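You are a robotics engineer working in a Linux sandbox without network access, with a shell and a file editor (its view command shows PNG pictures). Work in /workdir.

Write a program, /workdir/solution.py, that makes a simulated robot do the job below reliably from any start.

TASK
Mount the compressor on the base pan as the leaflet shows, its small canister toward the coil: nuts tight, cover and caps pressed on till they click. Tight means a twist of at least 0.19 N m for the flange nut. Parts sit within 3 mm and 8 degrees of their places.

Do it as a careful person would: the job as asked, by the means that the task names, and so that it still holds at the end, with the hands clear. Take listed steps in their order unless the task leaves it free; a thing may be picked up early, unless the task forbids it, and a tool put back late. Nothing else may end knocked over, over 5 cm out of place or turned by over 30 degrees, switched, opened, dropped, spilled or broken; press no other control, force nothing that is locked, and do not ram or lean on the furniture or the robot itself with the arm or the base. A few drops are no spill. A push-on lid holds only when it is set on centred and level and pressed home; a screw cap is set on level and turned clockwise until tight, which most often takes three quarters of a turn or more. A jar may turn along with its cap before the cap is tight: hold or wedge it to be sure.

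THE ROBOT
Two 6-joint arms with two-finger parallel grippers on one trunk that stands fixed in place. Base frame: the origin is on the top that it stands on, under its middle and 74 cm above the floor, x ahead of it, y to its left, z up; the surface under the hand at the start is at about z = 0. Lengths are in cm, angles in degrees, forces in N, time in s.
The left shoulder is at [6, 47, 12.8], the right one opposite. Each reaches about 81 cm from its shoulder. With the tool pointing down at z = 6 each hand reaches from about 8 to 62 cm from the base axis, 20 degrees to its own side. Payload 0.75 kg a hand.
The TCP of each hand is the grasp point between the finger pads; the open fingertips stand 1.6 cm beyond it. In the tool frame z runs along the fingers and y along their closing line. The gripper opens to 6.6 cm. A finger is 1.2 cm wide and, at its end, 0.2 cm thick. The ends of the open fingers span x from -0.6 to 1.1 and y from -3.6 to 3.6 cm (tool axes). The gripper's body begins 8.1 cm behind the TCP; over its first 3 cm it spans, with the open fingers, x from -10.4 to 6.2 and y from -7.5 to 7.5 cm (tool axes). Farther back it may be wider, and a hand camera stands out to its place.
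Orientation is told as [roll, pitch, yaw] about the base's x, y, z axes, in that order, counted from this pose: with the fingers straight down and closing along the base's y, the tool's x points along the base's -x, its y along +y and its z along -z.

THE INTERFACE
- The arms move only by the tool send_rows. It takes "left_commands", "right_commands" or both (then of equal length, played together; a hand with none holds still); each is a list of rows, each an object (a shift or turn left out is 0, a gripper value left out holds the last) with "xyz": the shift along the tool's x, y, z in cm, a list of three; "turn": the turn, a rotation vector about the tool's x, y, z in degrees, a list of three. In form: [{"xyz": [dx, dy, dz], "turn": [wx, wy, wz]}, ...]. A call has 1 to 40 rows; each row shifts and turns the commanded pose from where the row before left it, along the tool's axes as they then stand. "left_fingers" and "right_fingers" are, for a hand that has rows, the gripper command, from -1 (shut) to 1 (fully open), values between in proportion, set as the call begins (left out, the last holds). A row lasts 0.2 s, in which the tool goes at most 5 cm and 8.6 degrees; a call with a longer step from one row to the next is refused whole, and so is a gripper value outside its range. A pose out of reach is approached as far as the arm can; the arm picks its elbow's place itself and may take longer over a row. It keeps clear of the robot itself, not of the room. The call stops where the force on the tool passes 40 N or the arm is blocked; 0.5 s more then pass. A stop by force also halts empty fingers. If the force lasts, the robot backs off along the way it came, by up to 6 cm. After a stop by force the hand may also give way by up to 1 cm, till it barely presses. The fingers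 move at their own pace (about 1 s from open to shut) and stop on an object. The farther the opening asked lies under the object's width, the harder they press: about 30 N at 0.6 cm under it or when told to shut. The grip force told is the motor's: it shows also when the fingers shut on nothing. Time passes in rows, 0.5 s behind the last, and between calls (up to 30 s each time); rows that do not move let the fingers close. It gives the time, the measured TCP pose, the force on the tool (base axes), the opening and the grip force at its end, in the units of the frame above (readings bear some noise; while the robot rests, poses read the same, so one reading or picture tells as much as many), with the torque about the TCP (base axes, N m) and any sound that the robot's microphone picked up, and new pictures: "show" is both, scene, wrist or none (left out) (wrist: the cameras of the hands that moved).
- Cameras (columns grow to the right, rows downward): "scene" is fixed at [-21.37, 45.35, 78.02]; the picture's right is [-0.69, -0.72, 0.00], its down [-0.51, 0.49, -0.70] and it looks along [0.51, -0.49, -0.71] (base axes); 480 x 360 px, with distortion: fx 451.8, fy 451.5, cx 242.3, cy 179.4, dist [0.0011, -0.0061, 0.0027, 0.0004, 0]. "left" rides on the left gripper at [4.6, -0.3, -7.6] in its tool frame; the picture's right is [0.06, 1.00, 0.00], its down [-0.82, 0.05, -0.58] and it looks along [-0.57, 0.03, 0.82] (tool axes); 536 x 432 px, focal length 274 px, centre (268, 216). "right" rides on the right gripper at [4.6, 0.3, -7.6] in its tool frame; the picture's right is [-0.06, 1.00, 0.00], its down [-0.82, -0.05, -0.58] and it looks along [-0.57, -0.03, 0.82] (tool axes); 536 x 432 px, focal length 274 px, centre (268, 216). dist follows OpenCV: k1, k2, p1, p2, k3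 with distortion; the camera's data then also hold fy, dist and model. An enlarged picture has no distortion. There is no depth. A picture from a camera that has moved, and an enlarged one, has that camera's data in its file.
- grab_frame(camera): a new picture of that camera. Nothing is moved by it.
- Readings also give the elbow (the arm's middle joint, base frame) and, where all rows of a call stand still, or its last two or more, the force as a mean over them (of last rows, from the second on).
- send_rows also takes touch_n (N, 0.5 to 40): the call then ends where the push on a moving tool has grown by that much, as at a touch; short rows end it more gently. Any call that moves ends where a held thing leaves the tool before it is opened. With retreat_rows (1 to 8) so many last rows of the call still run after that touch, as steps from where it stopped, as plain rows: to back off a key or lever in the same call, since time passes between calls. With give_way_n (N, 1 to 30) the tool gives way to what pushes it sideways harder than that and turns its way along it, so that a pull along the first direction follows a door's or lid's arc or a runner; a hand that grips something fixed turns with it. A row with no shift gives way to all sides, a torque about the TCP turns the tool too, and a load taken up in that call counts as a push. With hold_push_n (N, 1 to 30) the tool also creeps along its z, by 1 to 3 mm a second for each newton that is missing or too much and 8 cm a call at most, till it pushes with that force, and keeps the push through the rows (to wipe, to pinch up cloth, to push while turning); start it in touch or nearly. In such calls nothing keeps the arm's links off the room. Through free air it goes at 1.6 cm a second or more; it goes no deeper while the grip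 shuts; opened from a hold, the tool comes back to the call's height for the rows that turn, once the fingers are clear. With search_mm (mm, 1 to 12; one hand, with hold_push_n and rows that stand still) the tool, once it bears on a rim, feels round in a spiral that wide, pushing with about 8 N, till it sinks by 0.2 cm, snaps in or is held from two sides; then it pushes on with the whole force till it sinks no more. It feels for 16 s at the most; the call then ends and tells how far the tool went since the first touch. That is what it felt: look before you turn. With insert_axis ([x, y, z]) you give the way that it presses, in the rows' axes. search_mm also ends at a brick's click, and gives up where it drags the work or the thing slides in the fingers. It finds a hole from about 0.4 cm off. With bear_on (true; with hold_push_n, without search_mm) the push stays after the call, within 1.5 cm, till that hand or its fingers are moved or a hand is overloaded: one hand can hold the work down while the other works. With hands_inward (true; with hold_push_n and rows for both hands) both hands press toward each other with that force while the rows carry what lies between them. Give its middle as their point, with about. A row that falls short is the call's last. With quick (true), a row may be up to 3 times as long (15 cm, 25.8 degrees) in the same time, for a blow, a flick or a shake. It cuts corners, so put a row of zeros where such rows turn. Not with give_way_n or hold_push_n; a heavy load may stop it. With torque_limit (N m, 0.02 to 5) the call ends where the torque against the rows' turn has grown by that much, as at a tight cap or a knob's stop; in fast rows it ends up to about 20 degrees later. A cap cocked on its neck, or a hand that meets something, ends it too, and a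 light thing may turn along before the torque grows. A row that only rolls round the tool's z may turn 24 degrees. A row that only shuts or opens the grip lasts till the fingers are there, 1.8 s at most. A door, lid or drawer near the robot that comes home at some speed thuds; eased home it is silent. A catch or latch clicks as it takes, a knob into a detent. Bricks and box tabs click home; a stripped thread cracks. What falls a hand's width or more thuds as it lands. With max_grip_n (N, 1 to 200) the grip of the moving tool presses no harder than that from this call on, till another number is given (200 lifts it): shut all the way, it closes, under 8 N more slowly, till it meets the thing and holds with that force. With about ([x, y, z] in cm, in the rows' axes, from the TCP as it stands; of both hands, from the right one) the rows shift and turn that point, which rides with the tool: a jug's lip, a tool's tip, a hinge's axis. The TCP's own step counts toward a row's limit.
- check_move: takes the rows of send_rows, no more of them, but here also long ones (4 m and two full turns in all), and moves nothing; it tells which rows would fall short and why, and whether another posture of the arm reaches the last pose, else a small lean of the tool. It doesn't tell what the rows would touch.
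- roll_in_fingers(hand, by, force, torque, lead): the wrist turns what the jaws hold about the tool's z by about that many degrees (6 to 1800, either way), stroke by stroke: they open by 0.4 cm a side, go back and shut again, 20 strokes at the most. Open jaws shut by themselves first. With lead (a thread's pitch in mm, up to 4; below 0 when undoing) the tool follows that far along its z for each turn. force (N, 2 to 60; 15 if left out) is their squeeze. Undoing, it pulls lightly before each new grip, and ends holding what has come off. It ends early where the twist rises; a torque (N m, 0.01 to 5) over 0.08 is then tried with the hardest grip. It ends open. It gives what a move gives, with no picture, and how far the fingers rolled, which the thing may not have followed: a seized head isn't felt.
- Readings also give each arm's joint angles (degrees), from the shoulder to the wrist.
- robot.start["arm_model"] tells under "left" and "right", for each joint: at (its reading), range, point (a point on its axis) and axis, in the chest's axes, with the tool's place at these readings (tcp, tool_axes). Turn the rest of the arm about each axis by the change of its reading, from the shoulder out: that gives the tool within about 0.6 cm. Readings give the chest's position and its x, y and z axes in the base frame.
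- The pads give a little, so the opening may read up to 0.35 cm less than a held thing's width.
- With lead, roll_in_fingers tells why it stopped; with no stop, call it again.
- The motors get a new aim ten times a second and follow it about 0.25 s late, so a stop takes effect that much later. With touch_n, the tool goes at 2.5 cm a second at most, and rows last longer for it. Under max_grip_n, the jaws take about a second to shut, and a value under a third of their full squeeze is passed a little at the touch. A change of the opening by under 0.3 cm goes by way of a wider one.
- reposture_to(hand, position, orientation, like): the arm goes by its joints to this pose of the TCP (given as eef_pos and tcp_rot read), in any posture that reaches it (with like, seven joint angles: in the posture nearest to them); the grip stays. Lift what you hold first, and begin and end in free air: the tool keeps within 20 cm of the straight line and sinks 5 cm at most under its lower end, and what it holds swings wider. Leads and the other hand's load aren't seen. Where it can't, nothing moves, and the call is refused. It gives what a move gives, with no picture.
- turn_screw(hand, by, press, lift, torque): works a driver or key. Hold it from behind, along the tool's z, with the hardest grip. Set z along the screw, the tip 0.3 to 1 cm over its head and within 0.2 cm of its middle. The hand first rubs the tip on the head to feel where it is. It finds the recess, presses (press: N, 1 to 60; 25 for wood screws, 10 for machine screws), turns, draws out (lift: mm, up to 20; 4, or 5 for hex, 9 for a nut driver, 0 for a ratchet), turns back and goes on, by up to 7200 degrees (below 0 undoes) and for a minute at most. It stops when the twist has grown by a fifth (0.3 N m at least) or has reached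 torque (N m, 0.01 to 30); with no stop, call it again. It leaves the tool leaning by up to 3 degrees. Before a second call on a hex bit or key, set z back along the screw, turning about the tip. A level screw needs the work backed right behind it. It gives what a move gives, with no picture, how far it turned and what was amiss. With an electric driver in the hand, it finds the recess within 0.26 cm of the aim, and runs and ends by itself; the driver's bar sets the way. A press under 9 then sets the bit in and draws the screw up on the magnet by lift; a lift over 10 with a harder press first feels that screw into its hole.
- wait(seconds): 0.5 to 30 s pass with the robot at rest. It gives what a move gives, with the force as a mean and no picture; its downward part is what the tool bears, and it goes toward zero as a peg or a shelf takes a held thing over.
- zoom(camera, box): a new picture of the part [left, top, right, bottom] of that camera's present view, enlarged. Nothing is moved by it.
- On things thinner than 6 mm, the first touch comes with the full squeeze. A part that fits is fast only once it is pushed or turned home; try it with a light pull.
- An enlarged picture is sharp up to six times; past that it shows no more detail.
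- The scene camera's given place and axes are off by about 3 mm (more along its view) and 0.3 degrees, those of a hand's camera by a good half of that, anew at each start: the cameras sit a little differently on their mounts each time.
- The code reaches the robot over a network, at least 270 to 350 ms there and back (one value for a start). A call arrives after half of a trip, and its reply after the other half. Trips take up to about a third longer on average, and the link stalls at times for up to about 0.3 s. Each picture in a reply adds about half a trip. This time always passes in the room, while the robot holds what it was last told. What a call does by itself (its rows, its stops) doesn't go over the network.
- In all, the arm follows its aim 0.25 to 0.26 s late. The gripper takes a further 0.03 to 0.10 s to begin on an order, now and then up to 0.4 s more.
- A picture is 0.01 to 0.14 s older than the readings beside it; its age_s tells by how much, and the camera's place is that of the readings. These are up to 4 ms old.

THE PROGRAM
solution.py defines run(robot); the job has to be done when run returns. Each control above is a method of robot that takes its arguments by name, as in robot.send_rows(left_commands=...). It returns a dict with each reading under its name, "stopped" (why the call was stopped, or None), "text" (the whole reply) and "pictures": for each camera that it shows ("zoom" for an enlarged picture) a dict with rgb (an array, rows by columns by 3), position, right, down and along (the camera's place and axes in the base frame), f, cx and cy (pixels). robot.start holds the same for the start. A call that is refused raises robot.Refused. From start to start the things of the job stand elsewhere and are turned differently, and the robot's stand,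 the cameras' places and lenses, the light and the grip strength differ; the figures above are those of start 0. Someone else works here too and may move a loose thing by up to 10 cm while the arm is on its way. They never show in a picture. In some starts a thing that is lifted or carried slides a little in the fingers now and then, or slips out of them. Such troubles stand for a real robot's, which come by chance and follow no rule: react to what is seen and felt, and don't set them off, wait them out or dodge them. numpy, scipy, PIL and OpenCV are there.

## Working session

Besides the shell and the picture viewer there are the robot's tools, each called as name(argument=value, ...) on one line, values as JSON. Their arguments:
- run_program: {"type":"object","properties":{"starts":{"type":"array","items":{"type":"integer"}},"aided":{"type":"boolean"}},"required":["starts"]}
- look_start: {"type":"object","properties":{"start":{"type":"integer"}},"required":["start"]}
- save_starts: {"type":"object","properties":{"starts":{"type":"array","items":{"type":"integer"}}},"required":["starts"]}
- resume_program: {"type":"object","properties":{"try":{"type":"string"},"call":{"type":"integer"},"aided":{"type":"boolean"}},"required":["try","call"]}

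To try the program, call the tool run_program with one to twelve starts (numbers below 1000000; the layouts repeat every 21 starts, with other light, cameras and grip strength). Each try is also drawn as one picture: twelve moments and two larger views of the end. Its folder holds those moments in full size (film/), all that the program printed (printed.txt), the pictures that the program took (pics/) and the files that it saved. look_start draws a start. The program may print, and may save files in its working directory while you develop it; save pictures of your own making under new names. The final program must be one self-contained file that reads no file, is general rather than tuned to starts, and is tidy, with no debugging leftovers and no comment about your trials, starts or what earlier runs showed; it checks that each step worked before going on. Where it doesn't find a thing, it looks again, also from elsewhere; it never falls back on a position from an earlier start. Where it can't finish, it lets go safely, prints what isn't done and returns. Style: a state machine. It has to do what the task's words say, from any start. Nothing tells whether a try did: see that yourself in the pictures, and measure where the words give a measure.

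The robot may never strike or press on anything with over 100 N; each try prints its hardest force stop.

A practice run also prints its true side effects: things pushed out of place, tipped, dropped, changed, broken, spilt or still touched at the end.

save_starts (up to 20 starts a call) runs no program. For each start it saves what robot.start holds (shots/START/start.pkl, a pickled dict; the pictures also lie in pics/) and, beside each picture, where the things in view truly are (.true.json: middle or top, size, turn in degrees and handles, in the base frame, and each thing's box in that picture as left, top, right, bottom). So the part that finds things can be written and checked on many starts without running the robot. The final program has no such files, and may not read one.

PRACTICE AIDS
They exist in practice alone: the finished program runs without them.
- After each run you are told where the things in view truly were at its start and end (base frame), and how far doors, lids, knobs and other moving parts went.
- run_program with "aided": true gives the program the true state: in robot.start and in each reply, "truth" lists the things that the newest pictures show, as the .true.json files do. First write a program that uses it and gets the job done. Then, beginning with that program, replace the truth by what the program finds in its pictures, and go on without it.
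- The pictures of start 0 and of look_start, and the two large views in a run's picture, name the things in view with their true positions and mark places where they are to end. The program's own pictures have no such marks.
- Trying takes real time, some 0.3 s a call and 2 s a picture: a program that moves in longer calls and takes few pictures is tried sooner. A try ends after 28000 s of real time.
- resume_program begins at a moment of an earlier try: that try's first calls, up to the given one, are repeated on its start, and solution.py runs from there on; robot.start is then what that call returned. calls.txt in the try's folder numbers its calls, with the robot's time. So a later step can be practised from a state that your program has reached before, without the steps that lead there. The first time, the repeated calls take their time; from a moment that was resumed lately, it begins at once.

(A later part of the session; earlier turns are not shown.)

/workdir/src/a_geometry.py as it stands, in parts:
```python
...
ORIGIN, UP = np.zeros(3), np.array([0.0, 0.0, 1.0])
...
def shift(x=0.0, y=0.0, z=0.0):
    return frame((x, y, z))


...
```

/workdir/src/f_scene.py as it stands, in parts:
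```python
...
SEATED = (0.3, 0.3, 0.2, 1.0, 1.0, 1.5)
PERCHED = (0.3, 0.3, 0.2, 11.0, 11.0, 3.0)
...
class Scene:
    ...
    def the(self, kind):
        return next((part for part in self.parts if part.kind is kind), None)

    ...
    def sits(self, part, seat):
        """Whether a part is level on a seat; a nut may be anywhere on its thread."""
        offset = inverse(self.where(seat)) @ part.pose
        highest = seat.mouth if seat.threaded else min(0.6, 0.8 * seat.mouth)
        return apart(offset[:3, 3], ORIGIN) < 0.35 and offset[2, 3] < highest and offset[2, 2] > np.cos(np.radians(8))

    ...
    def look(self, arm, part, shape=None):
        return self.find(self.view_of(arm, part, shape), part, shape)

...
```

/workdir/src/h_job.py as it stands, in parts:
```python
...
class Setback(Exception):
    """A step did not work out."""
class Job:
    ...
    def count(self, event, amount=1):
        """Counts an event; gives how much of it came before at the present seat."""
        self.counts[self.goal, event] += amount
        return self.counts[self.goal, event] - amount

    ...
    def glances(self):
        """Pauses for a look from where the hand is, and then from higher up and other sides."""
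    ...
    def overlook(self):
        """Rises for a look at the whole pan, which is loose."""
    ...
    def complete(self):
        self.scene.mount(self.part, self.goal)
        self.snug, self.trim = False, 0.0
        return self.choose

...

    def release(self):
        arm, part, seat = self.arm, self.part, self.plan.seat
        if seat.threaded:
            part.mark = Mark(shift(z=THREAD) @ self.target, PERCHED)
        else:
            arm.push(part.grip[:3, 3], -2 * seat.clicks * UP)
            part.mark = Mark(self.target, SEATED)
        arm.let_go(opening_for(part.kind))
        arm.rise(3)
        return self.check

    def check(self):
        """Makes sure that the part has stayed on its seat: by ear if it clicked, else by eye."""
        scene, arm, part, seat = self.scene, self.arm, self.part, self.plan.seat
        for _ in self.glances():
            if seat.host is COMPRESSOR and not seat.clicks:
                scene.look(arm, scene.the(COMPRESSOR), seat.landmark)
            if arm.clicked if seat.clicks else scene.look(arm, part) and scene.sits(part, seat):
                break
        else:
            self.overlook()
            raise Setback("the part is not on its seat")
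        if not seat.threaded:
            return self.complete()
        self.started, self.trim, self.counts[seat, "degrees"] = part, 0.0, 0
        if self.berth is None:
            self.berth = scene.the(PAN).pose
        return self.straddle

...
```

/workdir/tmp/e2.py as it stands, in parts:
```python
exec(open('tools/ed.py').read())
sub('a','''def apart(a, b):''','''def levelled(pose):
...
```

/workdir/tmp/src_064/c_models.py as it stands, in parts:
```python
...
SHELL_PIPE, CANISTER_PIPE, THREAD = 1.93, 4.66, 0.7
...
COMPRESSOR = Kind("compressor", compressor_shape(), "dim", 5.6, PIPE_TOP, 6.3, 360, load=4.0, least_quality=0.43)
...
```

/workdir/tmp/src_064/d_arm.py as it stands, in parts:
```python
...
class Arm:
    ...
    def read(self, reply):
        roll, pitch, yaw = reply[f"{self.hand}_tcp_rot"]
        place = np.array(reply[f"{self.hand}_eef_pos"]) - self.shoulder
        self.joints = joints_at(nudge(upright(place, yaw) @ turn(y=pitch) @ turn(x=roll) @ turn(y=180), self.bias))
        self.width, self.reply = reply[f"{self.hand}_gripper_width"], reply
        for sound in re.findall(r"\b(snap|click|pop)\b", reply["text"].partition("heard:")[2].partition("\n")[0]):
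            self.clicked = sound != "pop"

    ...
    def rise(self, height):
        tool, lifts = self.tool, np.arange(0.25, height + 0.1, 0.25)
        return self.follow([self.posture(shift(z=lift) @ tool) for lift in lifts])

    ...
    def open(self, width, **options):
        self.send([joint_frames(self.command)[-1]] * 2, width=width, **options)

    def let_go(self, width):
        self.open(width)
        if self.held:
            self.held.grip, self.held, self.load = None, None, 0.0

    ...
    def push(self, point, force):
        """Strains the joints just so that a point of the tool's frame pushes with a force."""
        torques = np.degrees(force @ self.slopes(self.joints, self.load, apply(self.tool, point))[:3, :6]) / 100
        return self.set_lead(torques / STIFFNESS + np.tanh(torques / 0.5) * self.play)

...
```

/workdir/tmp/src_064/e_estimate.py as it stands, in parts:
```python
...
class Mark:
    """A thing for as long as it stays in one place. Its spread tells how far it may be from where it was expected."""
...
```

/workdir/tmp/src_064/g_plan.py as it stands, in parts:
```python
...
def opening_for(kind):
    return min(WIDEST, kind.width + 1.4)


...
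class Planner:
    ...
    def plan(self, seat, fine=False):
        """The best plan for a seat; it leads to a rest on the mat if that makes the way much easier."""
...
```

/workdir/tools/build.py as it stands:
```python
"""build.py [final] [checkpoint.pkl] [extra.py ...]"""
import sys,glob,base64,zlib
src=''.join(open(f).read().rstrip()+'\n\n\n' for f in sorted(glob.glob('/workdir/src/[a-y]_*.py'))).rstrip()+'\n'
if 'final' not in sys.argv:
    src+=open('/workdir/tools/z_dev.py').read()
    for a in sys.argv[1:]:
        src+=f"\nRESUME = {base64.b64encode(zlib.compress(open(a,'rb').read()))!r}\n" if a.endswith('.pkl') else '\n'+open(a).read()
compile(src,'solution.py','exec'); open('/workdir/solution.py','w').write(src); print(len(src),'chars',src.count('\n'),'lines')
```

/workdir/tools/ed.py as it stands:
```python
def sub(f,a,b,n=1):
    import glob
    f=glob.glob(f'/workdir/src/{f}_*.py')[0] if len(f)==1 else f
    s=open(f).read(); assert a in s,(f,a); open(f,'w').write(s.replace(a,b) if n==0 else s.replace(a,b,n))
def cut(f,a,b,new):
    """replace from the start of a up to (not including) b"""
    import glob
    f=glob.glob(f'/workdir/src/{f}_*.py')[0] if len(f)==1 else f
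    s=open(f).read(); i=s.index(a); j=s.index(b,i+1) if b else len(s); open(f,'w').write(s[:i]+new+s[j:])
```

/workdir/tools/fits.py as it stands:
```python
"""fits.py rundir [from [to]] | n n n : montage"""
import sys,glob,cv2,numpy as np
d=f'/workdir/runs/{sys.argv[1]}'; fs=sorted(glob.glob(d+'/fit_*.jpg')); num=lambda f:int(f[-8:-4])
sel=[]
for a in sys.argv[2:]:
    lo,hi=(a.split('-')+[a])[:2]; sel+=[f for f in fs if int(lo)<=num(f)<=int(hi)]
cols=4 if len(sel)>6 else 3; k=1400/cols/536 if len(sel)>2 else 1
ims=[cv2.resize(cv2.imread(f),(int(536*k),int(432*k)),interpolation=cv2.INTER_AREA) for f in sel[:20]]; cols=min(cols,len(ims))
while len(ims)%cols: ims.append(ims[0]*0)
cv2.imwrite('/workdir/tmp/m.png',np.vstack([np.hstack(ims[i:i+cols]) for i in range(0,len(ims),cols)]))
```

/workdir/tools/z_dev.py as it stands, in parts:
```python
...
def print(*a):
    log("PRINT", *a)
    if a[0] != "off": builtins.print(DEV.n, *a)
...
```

View /workdir/tmp/m.png

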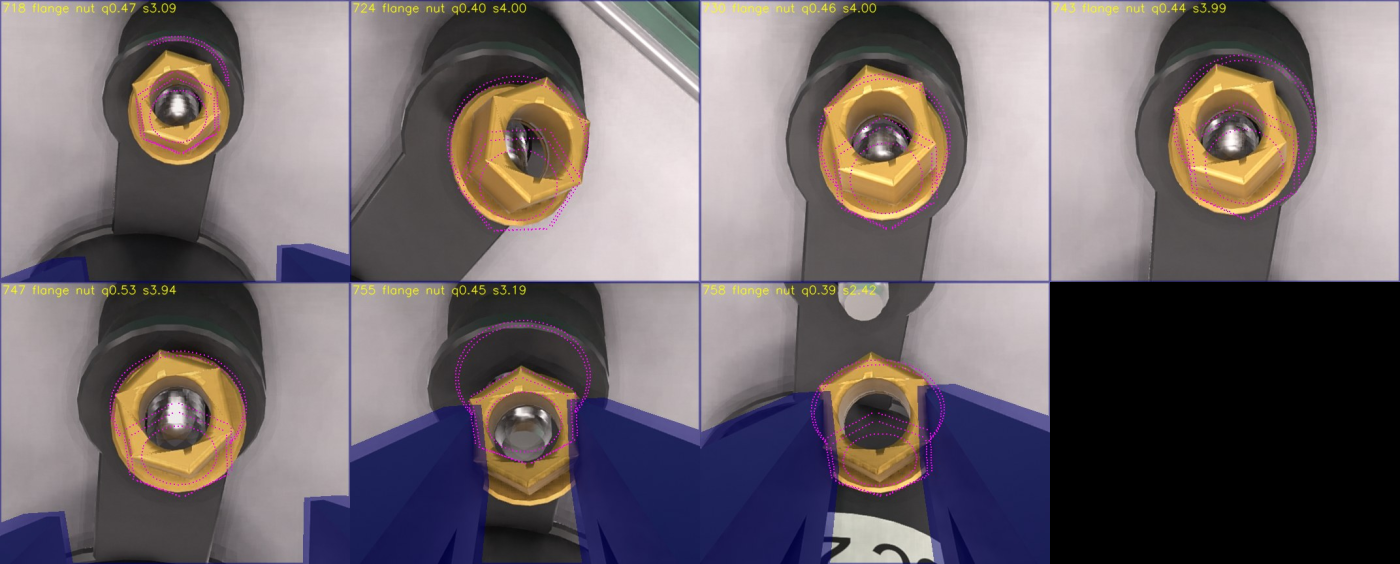

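```bash
cd /workdir && cat > tmp/e3.py <<'E'
exec(open('tools/ed.py').read())
cut('h','    def release(self):','        if not seat.threaded:\n            return self.complete()','''    def release(self):
        """Takes the strain out of the arm and lets go. A nut, which is barely on its stud, is let go just as it is."""
        arm, part, seat = self.arm, self.part, self.plan.seat
        if not seat.threaded:
            arm.push(part.grip[:3, 3], -2 * seat.clicks * UP)
        part.mark = Mark(shift(z=seat.threaded * THREAD) @ self.target, SEATED)
        arm.let_go(opening_for(part.kind))
        arm.rise(3)
        return self.check

    def check(self):
        """Makes sure that the part has stayed on its seat: by ear if it clicked, else by eye."""
        scene, arm, part, seat = self.scene, self.arm, self.part, self.plan.seat
        for _ in self.glances():
            if seat.threaded:
                part.mark = Mark(part.pose, PERCHED)
            if seat.host is COMPRESSOR and not seat.clicks:
                scene.look(arm, scene.the(COMPRESSOR), seat.landmark)
            if arm.clicked if seat.clicks else scene.look(arm, part) and scene.sits(part, seat):
                break
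        else:
            self.overlook()
            raise Setback("the part is not on its seat")
''')
E
python3 tmp/e3.py; cat > exp/stop_prot.py <<'E'
MAXSET = 30
def STOP(job, name): return name == "run_down" and job.count("degrees", 0) > 200 or name == "search"
E
ls runs/064_start108/ck_083*; python3 tools/build.py runs/064_start108/ck_0838_recover.pkl exp/stop_prot.py && python3 tools/lint.py | tail -5; sed -n 836,840p runs/064_start108/calls.txt
```

```text
runs/064_start108/ck_0838_recover.pkl
743933 chars 2221 lines
unused local spread solids
unused local inspect room
unused local inspect facing
unused: ['args', 'with_traceback', 'add_note']
lines 2113 over 130: 0
836 1875.5 s send_rows
837 1876.5 s send_rows
838 1877.8 s send_rows
839 1879.2 s send_rows
840 1880.9 s send_rows
```

resume_program(try="064_start108", call=838)

```text
start 108: the program ran to its end; ended at 2039 s after 88 calls; force stops 0; side effects: cp nut1 is still touched; picture: runs/065_start108/film.png
truly, at the start (base frame, cm): compressor middle [20.4, 23.8, 6.4], turned 97.0 degrees; rubber grommet middle [16.4, -32.5, 0.8], turned -172.0 degrees; rubber grommet middle [44.6, -12.1, 0.8], turned -30.0 degrees; rubber grommet middle [17.1, -9.6, 0.8], turned 117.0 degrees; overload protector middle [40.1, 32.9, 0.7], turned -71.0 degrees; flange nut middle [43.1, -23.8, 0.5], turned 12.0 degrees; flange nut middle [45.0, -28.7, 0.5], turned 14.0 degrees; terminal cover middle [35.3, 24.4, 1.2], turned -175.0 degrees; red pipe cap middle [41.8, 20.0, 0.8], turned 161.0 degrees; blue pipe cap middle [20.2, 44.4, 0.8], turned 82.0 degrees; nut driver middle [33.0, -39.0, 9.3], turned -90.0 degrees
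truly, at the end (base frame, cm): compressor middle [28.3, 0.6, 8.7], turned -87.0 degrees; rubber grommet middle [32.0, -4.2, 1.5], turned 169.0 degrees; rubber grommet middle [23.0, 0.4, 1.5], turned -61.0 degrees; overload protector middle [40.1, 32.9, 0.7], turned -71.0 degrees; flange nut middle [32.0, -4.2, 3.7], turned -17.0 degrees; flange nut middle [23.0, 0.4, 3.1], turned 72.0 degrees; terminal cover middle [35.3, 24.4, 1.2], turned -175.0 degrees; red pipe cap middle [41.8, 20.0, 0.8], turned 161.0 degrees; blue pipe cap middle [20.2, 44.4, 0.8], turned 82.0 degrees; base pan middle [30.8, 0.8, 3.9], turned -87.0 degrees; leaflet middle [59.2, -7.1, 13.3], turned -89.0 degrees; nut driver middle [33.0, -39.0, 9.3], turned -90.0 degrees
854 flange nut, check: the part is not on its seat
```

```bash
cd /workdir; W=210 tools/lgu 065_start108 | cut -c1-170 | head -75; python3 tools/fits.py 065_start108 838-930
```

```text
[838] STATE recover flange nut right w0.0
[839] STATE release flange nut right w0.02
[841] STATE check flange nut right w2.81
[843] fit flange nut q0.76 s4.00 at[32.21 -3.72 3.23] yaw151.7 tilt17.3 
[846] fit flange nut q0.75 s4.00 at[32.18 -3.74 3.22] yaw150.9 tilt16.4 
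[849] fit flange nut q0.69 s4.00 at[32.19 -3.74 3.17] yaw150.3 tilt16.4 
[854] fit compressor q0.66 s3.71 at[28.91 0.74 2.33] yaw2.9 tilt0.1 
[854] PRINT flange nut, check: the part is not on its seat
[854] STATE recover flange nut right w6.58
[857] STATE choose flange nut right w6.58
[857] STATE approach flange nut right w6.58 cost4.5 stroke0.0 lean36 to seat6
[862] fit flange nut q0.75 s4.00 at[32.21 -3.74 3.17] yaw150.4 tilt16.5 
[862] STATE grasp flange nut right w6.6 cost4.4 stroke0.0 lean36 to seat6
[866] fit flange nut q0.77 s4.00 at[32.2 -3.77 3.2 ] yaw150.4 tilt16.5 
[871] lower 4 miss [-0.13 0.01 0.03] lead [0.36 0.74 0.69 0.1 -0.22 0.3 ]
[874] fit flange nut q0.83 s2.37 at[32.22 -3.81 3.25] yaw149.9 tilt10.9 
[874] STATE carry flange nut right w1.19
[877] fit flange nut q0.65 s2.44 at[32.2 -3.78 5.73] yaw151.4 tilt5.2 
[878] STATE align flange nut right w1.19
[880] fit landmark q0.95 s4.00 at[31.05 1. 0.28] yaw3.2 tilt0.0 
[882] fit flange nut q0.76 s2.42 at[30.39 -6.27 4.64] yaw143.1 tilt1.7 
[885] fit landmark q0.92 s4.00 at[31.03 0.99 0.29] yaw3.1 tilt0.0 
[887] fit flange nut q0.73 s2.44 at[30.65 -6.11 4.85] yaw142.8 tilt1.5 
[890] fit landmark q0.94 s4.00 at[31.04 1. 0.29] yaw3.1 tilt0.0 
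[892] fit flange nut q0.71 s2.44 at[30.6 -6.08 4.79] yaw142.8 tilt0.6 
[892] STATE insert flange nut right w1.19
[896] lower 3 miss [-0.07 0.01 -0.01] lead [0.4 0.66 0.33 -0.05 -0.12 0.4 ]
[900] lower 4 miss [-0.03 -0.05 0.01] lead [0.28 0.64 0.69 0.19 -0.09 0.1 ]
[900] STATE release flange nut right w1.19
[902] STATE check flange nut right w2.8
[904] fit flange nut q0.72 s4.00 at[32.16 -3.97 3.14] yaw142.2 tilt0.3 
[904] STATE straddle flange nut right w2.8
[908] fit flange nut q0.83 s4.00 at[32.17 -3.99 3.18] yaw141.5 tilt0.2 
[912] lower 3 miss [-0.12 -0.01 -0. ] lead [0.42 0.56 0.57 0.11 -0.11 -0.16]
[912] STATE run_down flange nut right w2.8 cost8.6 stroke60 lean20 to seat6
[915] fit flange nut q0.80 s4.00 at[32.2 -4.05 3.21] yaw82.2 tilt0.1 
[926] STATE run_down flange nut right w1.21 cost8.6 stroke60 lean20 to seat6
```

View /workdir/tmp/m.png

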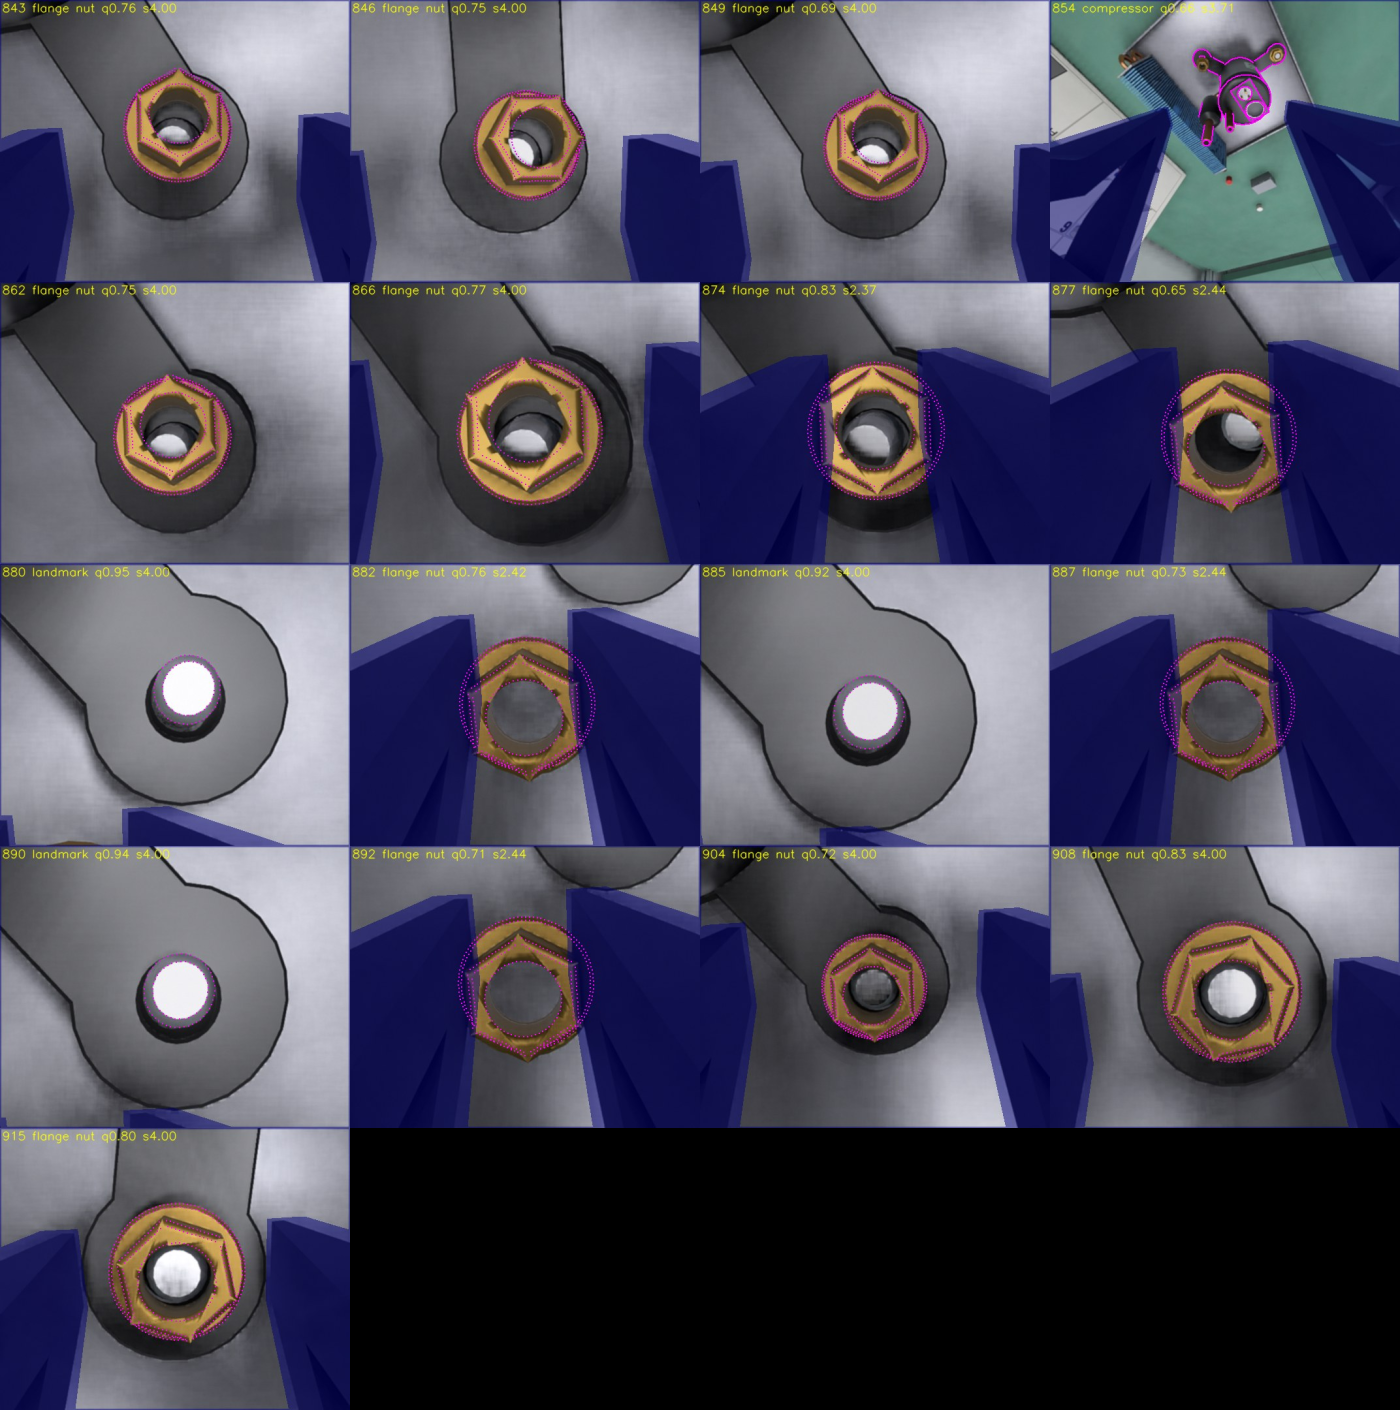

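```bash
cd /workdir && python3 tools/build.py final && python3 tools/lint.py | tail -8; awk 'length>120' solution.py | wc -l; grep -n "#" solution.py; grep -n "print(\|open(\"\|pickle\|truth\|copy\." solution.py; python3 -m pyflakes solution.py 2>&1 | head; sed -n 128,175p solution.py; cp solution.py tmp/final_A.py
```

```text
102385 chars 2111 lines
unused local turning poses
unused local rests yaws
unused local parking grip
unused local spread solids
unused local inspect room
unused local inspect facing
unused: ['add_note', 'args', 'with_traceback']
lines 2113 over 130: 0
0
25:# ---------------------------------------------------------------- poses
172:# ---------------------------------------------------------------- fitting shapes to pictures
407:    shown: float = 0.0  # how much is in sight, counted in the least that will do
422:# ---------------------------------------------------------------- the things of the job
484:    for y in (-7.5, 7.5) * 3:  # the short ends weigh as much as the long sides
615:# ---------------------------------------------------------------- the arms
621:STIFFNESS = np.radians([43, 265, 227, 78, 37, 10.4])  # N m for each degree that a joint's command leads
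623:# What may be amiss with an arm: its joints' zeros, its stand, its hand, its sag and its sag under a load.
881:# ---------------------------------------------------------------- calibration
962:# ---------------------------------------------------------------- what is where
965:# How far a thing may be from where it is expected: three shifts and three turns.
1379:# ---------------------------------------------------------------- planning
1610:# ---------------------------------------------------------------- the job
1615:SNUG, TIGHT, UTMOST = 0.1, 0.21, 0.28  # twists in N m
1617:CAUGHT = 100  # the turn after which a nut holds on its thread
1632:        self.started, self.snug = None, False  # the nut that is on its stud, and whether it has been run down
1633:        self.berth = None  # the pan's pose before any nut was turned
1634:        self.attendant = None  # the arm that last came to the pan
1635:        self.regrip, self.trim = False, 0.0  # whether to take a new grip, and how much higher than planned
1650:    # ------------------------------------------------------------ what several states share
1755:    # ------------------------------------------------------------ turning a nut
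1816:    # ------------------------------------------------------------ states
154:        moved, normals = copy.copy(self), self.planes[:, :3] @ pose[:3, :3].T
1646:            print(f"{self.goal.kind.name}, {state.__name__}: {setback}")
2101:            print(f"Not done: {seat.kind.name}")
python3.13: No module named pyflakes
def box(x0, x1, y0, y1, z0, z1):
    return np.r_[rectangle(x0, x1, y0, y1, z0), rectangle(x0, x1, y0, y1, z1)]


def swollen(corners, margin):
    return (corners[:, None] + box(*(-margin, margin) * 3)).reshape(-1, 3)


def skin(corners, spacing):
    """Points all over the surface of a convex body."""
    count = int(2 * np.ptp(corners, axis=0).max() / spacing) + 1
    shares = np.array([(i, j, count - i - j) for i in range(count + 1) for j in range(count + 1 - i)]) / count
    points = (shares @ corners[ConvexHull(corners).simplices]).reshape(-1, 3)
    return np.r_[corners, points[np.unique(np.rint(points / spacing), axis=0, return_index=True)[1]]]


class Solid:
    """A convex body, given by its corners."""

    def __init__(self, corners):
        hull = ConvexHull(corners)
        self.corners, self.planes = hull.points[hull.vertices], np.unique(hull.equations.round(6), axis=0)
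        self.middle = self.corners.mean(axis=0)
        self.radius = np.linalg.norm(self.corners - self.middle, axis=1).max()

    def at(self, pose):
        moved, normals = copy.copy(self), self.planes[:, :3] @ pose[:3, :3].T
        moved.corners, moved.middle = apply(pose, self.corners), apply(pose, self.middle)
        moved.planes = np.c_[normals, self.planes[:, 3] - normals @ pose[:3, 3]]
        return moved

    def distance(self, points):
        """A lower bound of each point's distance; it is below zero inside."""
        return (points @ self.planes[:, :3].T + self.planes[:, 3]).max(axis=-1)

    def hides(self, points, eye, margin=-0.02):
        start = points @ self.planes[:, :3].T + self.planes[:, 3] - margin
        slope = (eye - points) @ self.planes[:, :3].T
        crossing = -start / np.where(slope == 0, 1e-12, slope)
        enter = np.where(slope < 0, crossing, 0).max(axis=1)
        leave = np.where(slope >= 0, crossing, 1).min(axis=1)
        return enter < leave


# ---------------------------------------------------------------- fitting shapes to pictures

class Shape:
    """The edges by which a thing shows in a picture, the least share of them that will do, and its solids."""
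```

run_program(starts=[112,114,117,120,121,124,126,128,129,131,136,140])

```text
start 112: the program ran to its end; ended at 2805 s after 1306 calls; force stops 0; side effects: none; picture: runs/066_start112/film.png
truly, at the start (base frame, cm): compressor middle [34.0, 35.9, 6.4], turned 154.0 degrees; rubber grommet middle [40.0, -33.6, 0.8], turned -145.0 degrees; rubber grommet middle [8.3, -34.9, 0.8], turned 126.0 degrees; overload protector middle [39.7, 19.1, 0.7], turned 58.0 degrees; flange nut middle [8.2, -21.7, 0.5], turned -46.0 degrees; flange nut middle [37.9, -21.5, 0.5], turned -72.0 degrees; flange nut middle [36.1, -42.5, 0.5], turned 8.0 degrees; terminal cover middle [13.5, 18.9, 1.2], turned -127.0 degrees; red pipe cap middle [33.3, 11.0, 0.8], turned 142.0 degrees; blue pipe cap middle [30.0, 15.9, 0.8], turned -69.0 degrees; base pan middle [26.0, -5.0, 3.9], turned -90.0 degrees; leaflet middle [57.5, -3.5, 13.3], turned -86.0 degrees; nut driver middle [28.0, -44.0, 9.3], turned -90.0 degrees
truly, at the end (base frame, cm): compressor middle [22.6, -5.2, 8.7], turned -85.0 degrees; rubber grommet middle [17.3, -5.6, 1.5], turned -122.0 degrees; rubber grommet middle [25.6, 0.2, 1.5], turned 40.0 degrees; flange nut middle [25.5, 0.1, 3.1], turned 2.0 degrees; flange nut middle [17.3, -5.6, 3.1], turned -169.0 degrees; flange nut middle [26.4, -9.9, 3.1], turned -73.0 degrees; terminal cover middle [22.5, -5.2, 12.7], turned -86.0 degrees; red pipe cap middle [25.0, -5.0, 14.7], turned -123.0 degrees; blue pipe cap middle [27.8, -4.8, 14.7], turned -81.0 degrees; nut driver middle [28.0, -44.0, 9.3], turned -90.0 degrees
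flange nut, grasp: the part is not under the hand
flange nut, approach: the part is not where it was seen

start 114: the program ran to its end; ended at 2592 s after 1209 calls; force stops 0; side effects: none; picture: runs/066_start114/film.png
truly, at the start (base frame, cm): compressor middle [8.6, 21.7, 6.4], turned 130.0 degrees; rubber grommet middle [45.1, 22.7, 0.8], turned -85.0 degrees; rubber grommet middle [16.3, -31.8, 0.8], turned -61.0 degrees; rubber grommet middle [29.4, -14.0, 0.8], turned 12.0 degrees; overload protector middle [30.0, 31.3, 0.7], turned 32.0 degrees; flange nut middle [15.3, -16.4, 0.5], turned -104.0 degrees; terminal cover middle [38.2, 58.8, 1.2], turned 25.0 degrees; red pipe cap middle [43.1, 35.2, 0.8], turned -32.0 degrees; blue pipe cap middle [20.5, 38.1, 0.8], turned 169.0 degrees; nut driver middle [33.0, -29.0, 9.3], turned -90.0 degrees; base pan middle [31.0, 10.0, 3.9], turned -90.0 degrees
truly, at the end (base frame, cm): compressor middle [26.9, 10.3, 8.7], turned -89.0 degrees; rubber grommet middle [30.3, 15.4, 1.5], turned 92.0 degrees; rubber grommet middle [21.6, 10.3, 1.5], turned 91.0 degrees; flange nut middle [30.2, 15.4, 3.1], turned 40.0 degrees; flange nut middle [21.5, 10.3, 3.1], turned 16.0 degrees; terminal cover middle [26.8, 10.3, 12.7], turned -90.0 degrees; red pipe cap middle [29.3, 10.3, 14.7], turned 102.0 degrees; blue pipe cap middle [32.1, 10.4, 14.7], turned -141.0 degrees; nut driver middle [33.0, -29.0, 9.3], turned -90.0 degrees; base pan middle [29.3, 10.4, 3.9], turned -89.0 degrees
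grommet, insert: the part does not go onto its seat
flange nut, run_down: the fingers missed the nut
flange nut, run_down: the fingers missed the nut

start 117: the program ran to its end; ended at 2665 s after 1269 calls; force stops 0; side effects: none; picture: runs/066_start117/film.png
truly, at the start (base frame, cm): compressor middle [22.2, 20.0, 6.4], turned 8.0 degrees; rubber grommet middle [46.6, 4.1, 0.8], turned -33.0 degrees; rubber grommet middle [32.5, -21.5, 0.8], turned -76.0 degrees; rubber grommet middle [53.4, -33.4, 0.8], turned 140.0 degrees; overload protector middle [34.1, 30.5, 0.7], turned 9.0 degrees; flange nut middle [45.1, -18.2, 0.5], turned 78.0 degrees; flange nut middle [14.8, 4.7, 0.5], turned 65.0 degrees; flange nut middle [38.2, -25.6, 0.5], turned -65.0 degrees; terminal cover middle [50.0, 13.2, 1.2], turned -145.0 degrees; red pipe cap middle [33.4, 11.9, 0.8], turned -118.0 degrees; blue pipe cap middle [42.5, 43.0, 0.8], turned -15.0 degrees; nut driver middle [33.0, -44.0, 9.3], turned -90.0 degrees
truly, at the end (base frame, cm): compressor middle [27.8, -5.5, 8.7], turned -89.0 degrees; rubber grommet middle [22.5, -5.6, 1.5], turned -14.0 degrees; rubber grommet middle [31.1, -0.4, 1.5], turned 157.0 degrees; flange nut middle [31.3, -10.4, 3.1], turned 39.0 degrees; flange nut middle [31.1, -0.4, 3.1], turned -124.0 degrees; flange nut middle [22.5, -5.6, 3.1], turned 137.0 degrees; terminal cover middle [27.7, -5.5, 12.7], turned -89.0 degrees; red pipe cap middle [30.3, -5.5, 14.7], turned -135.0 degrees; blue pipe cap middle [33.0, -5.4, 14.7], turned -118.0 degrees; nut driver middle [33.0, -44.0, 9.3], turned -90.0 degrees
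grommet, insert: the part does not go onto its seat

start 120: the program ran to its end; ended at 2887 s after 1290 calls; force stops 0; side effects: none; picture: runs/066_start120/film.png
truly, at the start (base frame, cm): compressor middle [37.2, 23.6, 6.4], turned -99.0 degrees; rubber grommet middle [31.0, -36.4, 0.8], turned -87.0 degrees; rubber grommet middle [6.5, -31.2, 0.8], turned -8.0 degrees; rubber grommet middle [9.0, -22.8, 0.8], turned 163.0 degrees; overload protector middle [9.8, 3.6, 0.7], turned 69.0 degrees; flange nut middle [10.8, -1.7, 0.5], turned -100.0 degrees; flange nut middle [30.5, -22.3, 0.5], turned 63.0 degrees; flange nut middle [24.4, -25.9, 0.5], turned 33.0 degrees; terminal cover middle [6.1, 28.6, 1.2], turned -139.0 degrees; red pipe cap middle [27.6, 9.5, 0.8], turned -18.0 degrees; blue pipe cap middle [17.2, 27.2, 0.8], turned -129.0 degrees; base pan middle [26.0, -5.0, 3.9], turned -90.0 degrees; leaflet middle [59.7, -6.2, 13.3], turned -86.0 degrees; nut driver middle [28.0, -44.0, 9.3], turned -90.0 degrees
truly, at the end (base frame, cm): compressor middle [23.4, -5.2, 8.7], turned -89.0 degrees; rubber grommet middle [26.7, -0.1, 1.5], turned 94.0 degrees; rubber grommet middle [18.1, -5.3, 1.5], turned -30.0 degrees; overload protector middle [23.2, -4.3, 12.7], turned 131.0 degrees; flange nut middle [26.7, -0.1, 3.1], turned -78.0 degrees; flange nut middle [26.8, -10.1, 3.1], turned 48.0 degrees; flange nut middle [18.1, -5.2, 3.1], turned -124.0 degrees; terminal cover middle [23.2, -5.2, 12.7], turned 91.0 degrees; red pipe cap middle [25.8, -5.2, 14.7], turned 72.0 degrees; blue pipe cap middle [28.5, -5.1, 14.7], turned 172.0 degrees; nut driver middle [28.0, -44.0, 9.3], turned -90.0 degrees
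grommet, insert: the part does not go onto its seat

start 121: the program ran to its end; ended at 2675 s after 1269 calls; force stops 0; side effects: none; picture: runs/066_start121/film.png
truly, at the start (base frame, cm): compressor middle [25.1, 23.7, 6.4], turned -165.0 degrees; rubber grommet middle [9.4, -26.6, 0.8], turned -178.0 degrees; rubber grommet middle [31.2, -24.5, 0.8], turned 174.0 degrees; rubber grommet middle [31.9, -16.6, 0.8], turned 105.0 degrees; overload protector middle [20.8, 36.5, 0.7], turned 86.0 degrees; flange nut middle [38.5, -28.3, 0.5], turned 104.0 degrees; flange nut middle [26.6, -36.6, 0.5], turned 139.0 degrees; flange nut middle [45.3, -9.3, 0.5], turned -132.0 degrees; terminal cover middle [38.5, 30.0, 1.2], turned 178.0 degrees; red pipe cap middle [43.8, 5.2, 0.8], turned -125.0 degrees; blue pipe cap middle [32.7, 36.2, 0.8], turned 105.0 degrees; base pan middle [31.0, 0.0, 3.9], turned -90.0 degrees; leaflet middle [59.6, -3.4, 13.3], turned -93.0 degrees; nut driver middle [33.0, -39.0, 9.3], turned -90.0 degrees
truly, at the end (base frame, cm): compressor middle [26.9, -0.1, 8.7], turned -88.0 degrees; rubber grommet middle [30.5, -5.0, 1.5], turned 17.0 degrees; rubber grommet middle [21.5, -0.2, 1.5], turned 1.0 degrees; flange nut middle [30.1, 5.1, 3.1], turned 12.0 degrees; flange nut middle [21.6, -0.3, 3.1], turned -166.0 degrees; flange nut middle [30.5, -5.0, 3.1], turned -143.0 degrees; terminal cover middle [26.7, -0.1, 12.7], turned -88.0 degrees; red pipe cap middle [29.3, 0.0, 14.7], turned 0.0 degrees; blue pipe cap middle [32.0, 0.1, 14.7], turned -152.0 degrees; nut driver middle [33.0, -39.0, 9.3], turned -90.0 degrees
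flange nut, grasp: the fingers missed the part
flange nut, grasp: the fingers missed the part

start 124: the program ran to its end; ended at 2614 s after 1247 calls; force stops 0; side effects: none; picture: runs/066_start124/film.png
truly, at the start (base frame, cm): compressor middle [39.8, 20.3, 6.4], turned -88.0 degrees; rubber grommet middle [32.5, -33.8, 0.8], turned -112.0 degrees; rubber grommet middle [38.6, -25.2, 0.8], turned -123.0 degrees; rubber grommet middle [15.3, -20.3, 0.8], turned -144.0 degrees; overload protector middle [32.8, 43.9, 0.7], turned 6.0 degrees; flange nut middle [35.7, -29.7, 0.5], turned 10.0 degrees; flange nut middle [47.7, -1.1, 0.5], turned -141.0 degrees; flange nut middle [17.6, -9.5, 0.5], turned 70.0 degrees; terminal cover middle [28.1, 26.6, 1.2], turned -86.0 degrees; red pipe cap middle [43.5, 34.7, 0.8], turned 1.0 degrees; blue pipe cap middle [4.2, 11.1, 0.8], turned 92.0 degrees; base pan middle [31.0, 0.0, 3.9], turned -90.0 degrees; leaflet middle [63.0, -8.3, 13.3], turned -84.0 degrees; nut driver middle [33.0, -39.0, 9.3], turned -90.0 degrees
truly, at the end (base frame, cm): compressor middle [27.2, -0.5, 8.7], turned -88.0 degrees; rubber grommet middle [21.9, -0.6, 1.5], turned -3.0 degrees; flange nut middle [21.9, -0.6, 3.1], turned 140.0 degrees; flange nut middle [30.4, 4.7, 3.1], turned -24.0 degrees; terminal cover middle [27.0, -0.5, 12.7], turned 92.0 degrees; red pipe cap middle [29.6, -0.4, 14.7], turned -40.0 degrees; nut driver middle [33.0, -39.0, 9.3], turned -90.0 degrees
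grommet, grasp: the part is not under the hand
grommet, approach: the part is not where it was seen
compressor, insert: the part does not go onto its seat

start 126: the program ran to its end; ended at 3174 s after 1488 calls; force stops 0; side effects: none; picture: runs/066_start126/film.png
truly, at the start (base frame, cm): compressor middle [38.5, 27.6, 6.4], turned 153.0 degrees; rubber grommet middle [27.0, -42.8, 0.8], turned 110.0 degrees; rubber grommet middle [17.5, -2.9, 0.8], turned -34.0 degrees; rubber grommet middle [18.1, -37.2, 0.8], turned -156.0 degrees; overload protector middle [5.7, 9.2, 0.7], turned -12.0 degrees; flange nut middle [31.7, -24.2, 0.5], turned -59.0 degrees; flange nut middle [47.3, -3.5, 0.5], turned -6.0 degrees; flange nut middle [45.1, -10.4, 0.5], turned -61.0 degrees; terminal cover middle [16.1, 5.2, 1.2], turned 95.0 degrees; red pipe cap middle [22.9, 19.3, 0.8], turned -128.0 degrees; blue pipe cap middle [23.7, 32.9, 0.8], turned 119.0 degrees; base pan middle [31.0, 0.0, 3.9], turned -90.0 degrees; leaflet middle [63.0, -9.6, 13.3], turned -82.0 degrees; nut driver middle [33.0, -39.0, 9.3], turned -90.0 degrees
truly, at the end (base frame, cm): compressor middle [28.1, -0.9, 8.7], turned -86.0 degrees; rubber grommet middle [31.1, 4.5, 1.5], turned -30.0 degrees; rubber grommet middle [22.7, -1.3, 1.5], turned 174.0 degrees; flange nut middle [31.1, 4.4, 3.1], turned 51.0 degrees; flange nut middle [31.8, -5.6, 3.1], turned -20.0 degrees; flange nut middle [22.8, -1.2, 3.1], turned 172.0 degrees; terminal cover middle [28.0, -0.9, 12.7], turned 94.0 degrees; red pipe cap middle [30.5, -0.7, 14.7], turned -110.0 degrees; blue pipe cap middle [33.3, -0.5, 14.7], turned 59.0 degrees; nut driver middle [33.0, -39.0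, 9.3], turned -90.0 degrees
grommet, insert: the part does not go down
grommet, insert: the part does not go onto its seat
grommet, insert: the part does not go onto its seat
grommet, insert: the part does not go onto its seat
grommet, grasp: the part is not under the hand
grommet, approach: the part is not where it was seen
flange nut, run_down: the fingers missed the nut
flange nut, run_down: the fingers missed the nut

start 128: the program ran to its end; ended at 2741 s after 1260 calls; force stops 0; side effects: none; picture: runs/066_start128/film.png
truly, at the start (base frame, cm): compressor middle [36.4, 20.9, 6.4], turned 74.0 degrees; rubber grommet middle [42.0, -32.3, 0.8], turned 38.0 degrees; rubber grommet middle [11.6, -25.7, 0.8], turned -96.0 degrees; rubber grommet middle [27.6, -42.6, 0.8], turned -72.0 degrees; overload protector middle [19.4, 25.2, 0.7], turned 57.0 degrees; flange nut middle [29.2, -23.2, 0.5], turned 132.0 degrees; flange nut middle [45.4, -19.3, 0.5], turned -62.0 degrees; flange nut middle [11.9, -30.7, 0.5], turned 172.0 degrees; terminal cover middle [47.4, 36.0, 1.2], turned 101.0 degrees; red pipe cap middle [24.6, 33.2, 0.8], turned 116.0 degrees; blue pipe cap middle [28.6, 31.7, 0.8], turned 125.0 degrees; base pan middle [31.0, -5.0, 3.9], turned -90.0 degrees; leaflet middle [60.9, 4.0, 13.3], turned -97.0 degrees; nut driver middle [33.0, -44.0, 9.3], turned -90.0 degrees
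truly, at the end (base frame, cm): compressor middle [27.6, -4.9, 8.7], turned -85.0 degrees; rubber grommet middle [30.6, 0.4, 1.5], turned -131.0 degrees; overload protector middle [27.4, -4.0, 12.7], turned -118.0 degrees; flange nut middle [30.6, 0.4, 3.1], turned -127.0 degrees; flange nut middle [22.4, -5.3, 3.1], turned -96.0 degrees; terminal cover middle [27.5, -4.9, 12.7], turned -86.0 degrees; red pipe cap middle [30.0, -4.7, 14.7], turned 14.0 degrees; blue pipe cap middle [32.8, -4.5, 14.7], turned -25.0 degrees; nut driver middle [33.0, -44.0, 9.3], turned -90.0 degrees
flange nut, insert: the nut has come down beside the middle of its stud
terminal cover, approach: the part is not where it was seen
terminal cover, insert: the part does not go onto its seat
terminal cover, press: the part does not click

start 129: the program ran to its end; ended at 2689 s after 1235 calls; force stops 0; side effects: none; picture: runs/066_start129/film.png
truly, at the start (base frame, cm): compressor middle [20.4, 23.8, 6.4], turned 97.0 degrees; rubber grommet middle [44.6, -12.1, 0.8], turned -30.0 degrees; rubber grommet middle [17.1, -9.6, 0.8], turned 117.0 degrees; overload protector middle [40.1, 32.9, 0.7], turned -71.0 degrees; flange nut middle [43.1, -23.8, 0.5], turned 12.0 degrees; flange nut middle [44.4, -0.1, 0.5], turned -164.0 degrees; flange nut middle [45.0, -28.7, 0.5], turned 14.0 degrees; terminal cover middle [35.3, 24.4, 1.2], turned -175.0 degrees; red pipe cap middle [41.8, 20.0, 0.8], turned 161.0 degrees; blue pipe cap middle [20.2, 44.4, 0.8], turned 82.0 degrees; nut driver middle [33.0, -39.0, 9.3], turned -90.0 degrees
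truly, at the end (base frame, cm): compressor middle [27.7, 0.4, 8.7], turned -88.0 degrees; rubber grommet middle [30.9, 5.6, 1.5], turned -7.0 degrees; rubber grommet middle [31.2, -4.5, 1.5], turned -172.0 degrees; rubber grommet middle [22.3, 0.2, 1.5], turned -61.0 degrees; flange nut middle [30.8, 5.6, 3.1], turned -12.0 degrees; flange nut middle [31.2, -4.5, 3.1], turned 161.0 degrees; flange nut middle [22.3, 0.2, 3.1], turned 71.0 degrees; terminal cover middle [27.5, 0.4, 12.7], turned 93.0 degrees; red pipe cap middle [30.1, 0.5, 14.7], turned 118.0 degrees; blue pipe cap middle [32.8, 0.6, 14.7], turned -78.0 degrees; nut driver middle [33.0, -39.0, 9.3], turned -90.0 degrees
compressor, insert: the part does not go onto its seat
flange nut, run_down: the fingers missed the nut
overload protector, approach: the part is not where it was seen

start 131: the program ran to its end; ended at 2621 s after 1209 calls; force stops 0; side effects: none; picture: runs/066_start131/film.png
truly, at the start (base frame, cm): compressor middle [29.2, 26.5, 6.4], turned -90.0 degrees; rubber grommet middle [30.2, -25.1, 0.8], turned 85.0 degrees; rubber grommet middle [44.5, -22.3, 0.8], turned -36.0 degrees; overload protector middle [42.2, 22.4, 0.7], turned -171.0 degrees; flange nut middle [25.0, -24.2, 1.3], turned -133.0 degrees; flange nut middle [14.1, -29.1, 0.5], turned -79.0 degrees; flange nut middle [20.2, -17.3, 0.5], turned 81.0 degrees; terminal cover middle [31.1, 43.7, 1.2], turned -72.0 degrees; red pipe cap middle [7.6, 13.9, 0.8], turned -14.0 degrees; blue pipe cap middle [4.4, 20.9, 0.8], turned 117.0 degrees; base pan middle [31.0, 0.0, 3.9], turned -90.0 degrees; leaflet middle [58.2, 8.8, 13.3], turned -101.0 degrees; nut driver middle [33.0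, -39.0, 9.3], turned -90.0 degrees
truly, at the end (base frame, cm): compressor middle [27.9, -0.2, 8.7], turned -85.0 degrees; rubber grommet middle [31.7, -4.9, 1.5], turned -178.0 degrees; rubber grommet middle [22.5, -0.8, 1.5], turned -90.0 degrees; rubber grommet middle [30.8, 5.1, 1.5], turned 150.0 degrees; flange nut middle [31.7, -4.9, 3.1], turned 107.0 degrees; flange nut middle [22.6, -0.8, 3.1], turned 23.0 degrees; flange nut middle [30.7, 5.1, 3.1], turned 40.0 degrees; terminal cover middle [27.7, -0.2, 12.7], turned 95.0 degrees; red pipe cap middle [30.3, 0.0, 14.7], turned 51.0 degrees; blue pipe cap middle [33.0, 0.3, 14.7], turned 132.0 degrees; nut driver middle [33.0, -39.0, 9.3], turned -90.0 degrees

start 136: the program ran to its end; ended at 3340 s after 1597 calls; force stops 0; side effects: none; picture: runs/066_start136/film.png
truly, at the start (base frame, cm): compressor middle [9.6, 14.8, 6.4], turned 168.0 degrees; rubber grommet middle [32.1, -26.7, 0.8], turned 4.0 degrees; rubber grommet middle [12.3, -10.4, 0.8], turned -105.0 degrees; rubber grommet middle [12.2, -15.2, 0.8], turned 53.0 degrees; overload protector middle [38.3, 27.2, 0.7], turned -121.0 degrees; flange nut middle [18.1, -25.4, 0.5], turned -159.0 degrees; flange nut middle [46.9, -40.4, 0.5], turned -137.0 degrees; flange nut middle [18.0, -0.7, 0.5], turned -120.0 degrees; terminal cover middle [34.6, 18.2, 1.2], turned -3.0 degrees; red pipe cap middle [32.5, 34.3, 0.8], turned 142.0 degrees; blue pipe cap middle [25.3, 16.6, 0.8], turned -70.0 degrees; base pan middle [31.0, -5.0, 3.9], turned -90.0 degrees; leaflet middle [56.0, -2.1, 13.3], turned -90.0 degrees; nut driver middle [33.0, -44.0, 9.3], turned -90.0 degrees
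truly, at the end (base frame, cm): compressor middle [27.7, -4.7, 8.7], turned -87.0 degrees; rubber grommet middle [30.8, 0.5, 1.5], turned -171.0 degrees; rubber grommet middle [22.3, -5.0, 1.5], turned 176.0 degrees; flange nut middle [22.4, -5.0, 3.1], turned 5.0 degrees; flange nut middle [30.8, 0.5, 3.1], turned 107.0 degrees; terminal cover middle [27.6, -4.8, 12.7], turned 92.0 degrees; red pipe cap middle [30.1, -4.6, 14.7], turned -89.0 degrees; blue pipe cap middle [32.8, -4.5, 14.7], turned -159.0 degrees; nut driver middle [33.0, -44.0, 9.3], turned -90.0 degrees
flange nut, tighten: the nut does not come tight
flange nut, tighten: the nut does not come tight
red cap, approach: the part is not where it was seen

start 140: the program ran to its end; ended at 3047 s after 1342 calls; force stops 0; side effects: none; picture: runs/066_start140/film.png
truly, at the start (base frame, cm): compressor middle [9.8, 21.0, 6.4], turned -91.0 degrees; rubber grommet middle [20.4, -26.3, 0.8], turned -25.0 degrees; rubber grommet middle [5.7, -21.9, 0.8], turned -53.0 degrees; rubber grommet middle [-3.0, -14.7, 0.8], turned 147.0 degrees; overload protector middle [21.1, 29.6, 0.7], turned -106.0 degrees; flange nut middle [35.6, 3.2, 0.5], turned 177.0 degrees; flange nut middle [36.7, -14.8, 0.5], turned 61.0 degrees; flange nut middle [27.3, -23.1, 0.5], turned -159.0 degrees; terminal cover middle [22.4, 13.0, 1.2], turned 117.0 degrees; red pipe cap middle [38.5, 20.6, 0.8], turned 135.0 degrees; blue pipe cap middle [19.3, 25.4, 0.8], turned -19.0 degrees; leaflet middle [51.3, -4.9, 13.3], turned -90.0 degrees; base pan middle [21.0, -5.0, 3.9], turned -90.0 degrees; nut driver middle [23.1, -44.0, 9.3], turned -78.0 degrees
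truly, at the end (base frame, cm): compressor middle [17.8, -5.8, 8.7], turned -88.0 degrees; rubber grommet middle [20.9, -0.5, 1.5], turned 175.0 degrees; rubber grommet middle [12.4, -6.0, 1.5], turned -114.0 degrees; flange nut middle [12.4, -5.9, 3.1], turned 75.0 degrees; flange nut middle [20.9, -0.5, 3.1], turned -14.0 degrees; terminal cover middle [17.6, -5.8, 12.7], turned 92.0 degrees; red pipe cap middle [20.2, -5.7, 14.7], turned 124.0 degrees; blue pipe cap middle [22.9, -5.6, 14.7], turned -77.0 degrees; nut driver middle [23.1, -44.0, 9.3], turned -78.0 degrees
grommet, approach: the part is not where it was seen
```

```bash
cd /workdir; ls runs/066_start124 runs/066_start124/film; cat runs/066_start124/printed.txt; tail -3 runs/066_start124/calls.txt; ls runs/066_start124/pics | tail -4; python3 -c "
from PIL import Image; print(Image.open('runs/066_start124/film.png').size)"
```

```text
runs/066_start124:
calls.txt
film
film.png
pics
printed.txt
solution.py

runs/066_start124/film:
00_0s.png
01_55s.png
02_149s.png
03_248s.png
04_381s.png
05_599s.png
06_915s.png
07_1127s.png
08_1386s.png
09_1715s.png
10_2346s.png
11_2614s.png
grommet, grasp: the part is not under the hand
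grommet, approach: the part is not where it was seen
compressor, insert: the part does not go onto its seat
1245 2601.7 s send_rows
1246 2610.6 s send_rows
1247 2614.2 s send_rows
984_zoom.json
984_zoom.png
996_zoom.json
996_zoom.png
(1280, 1000)
```

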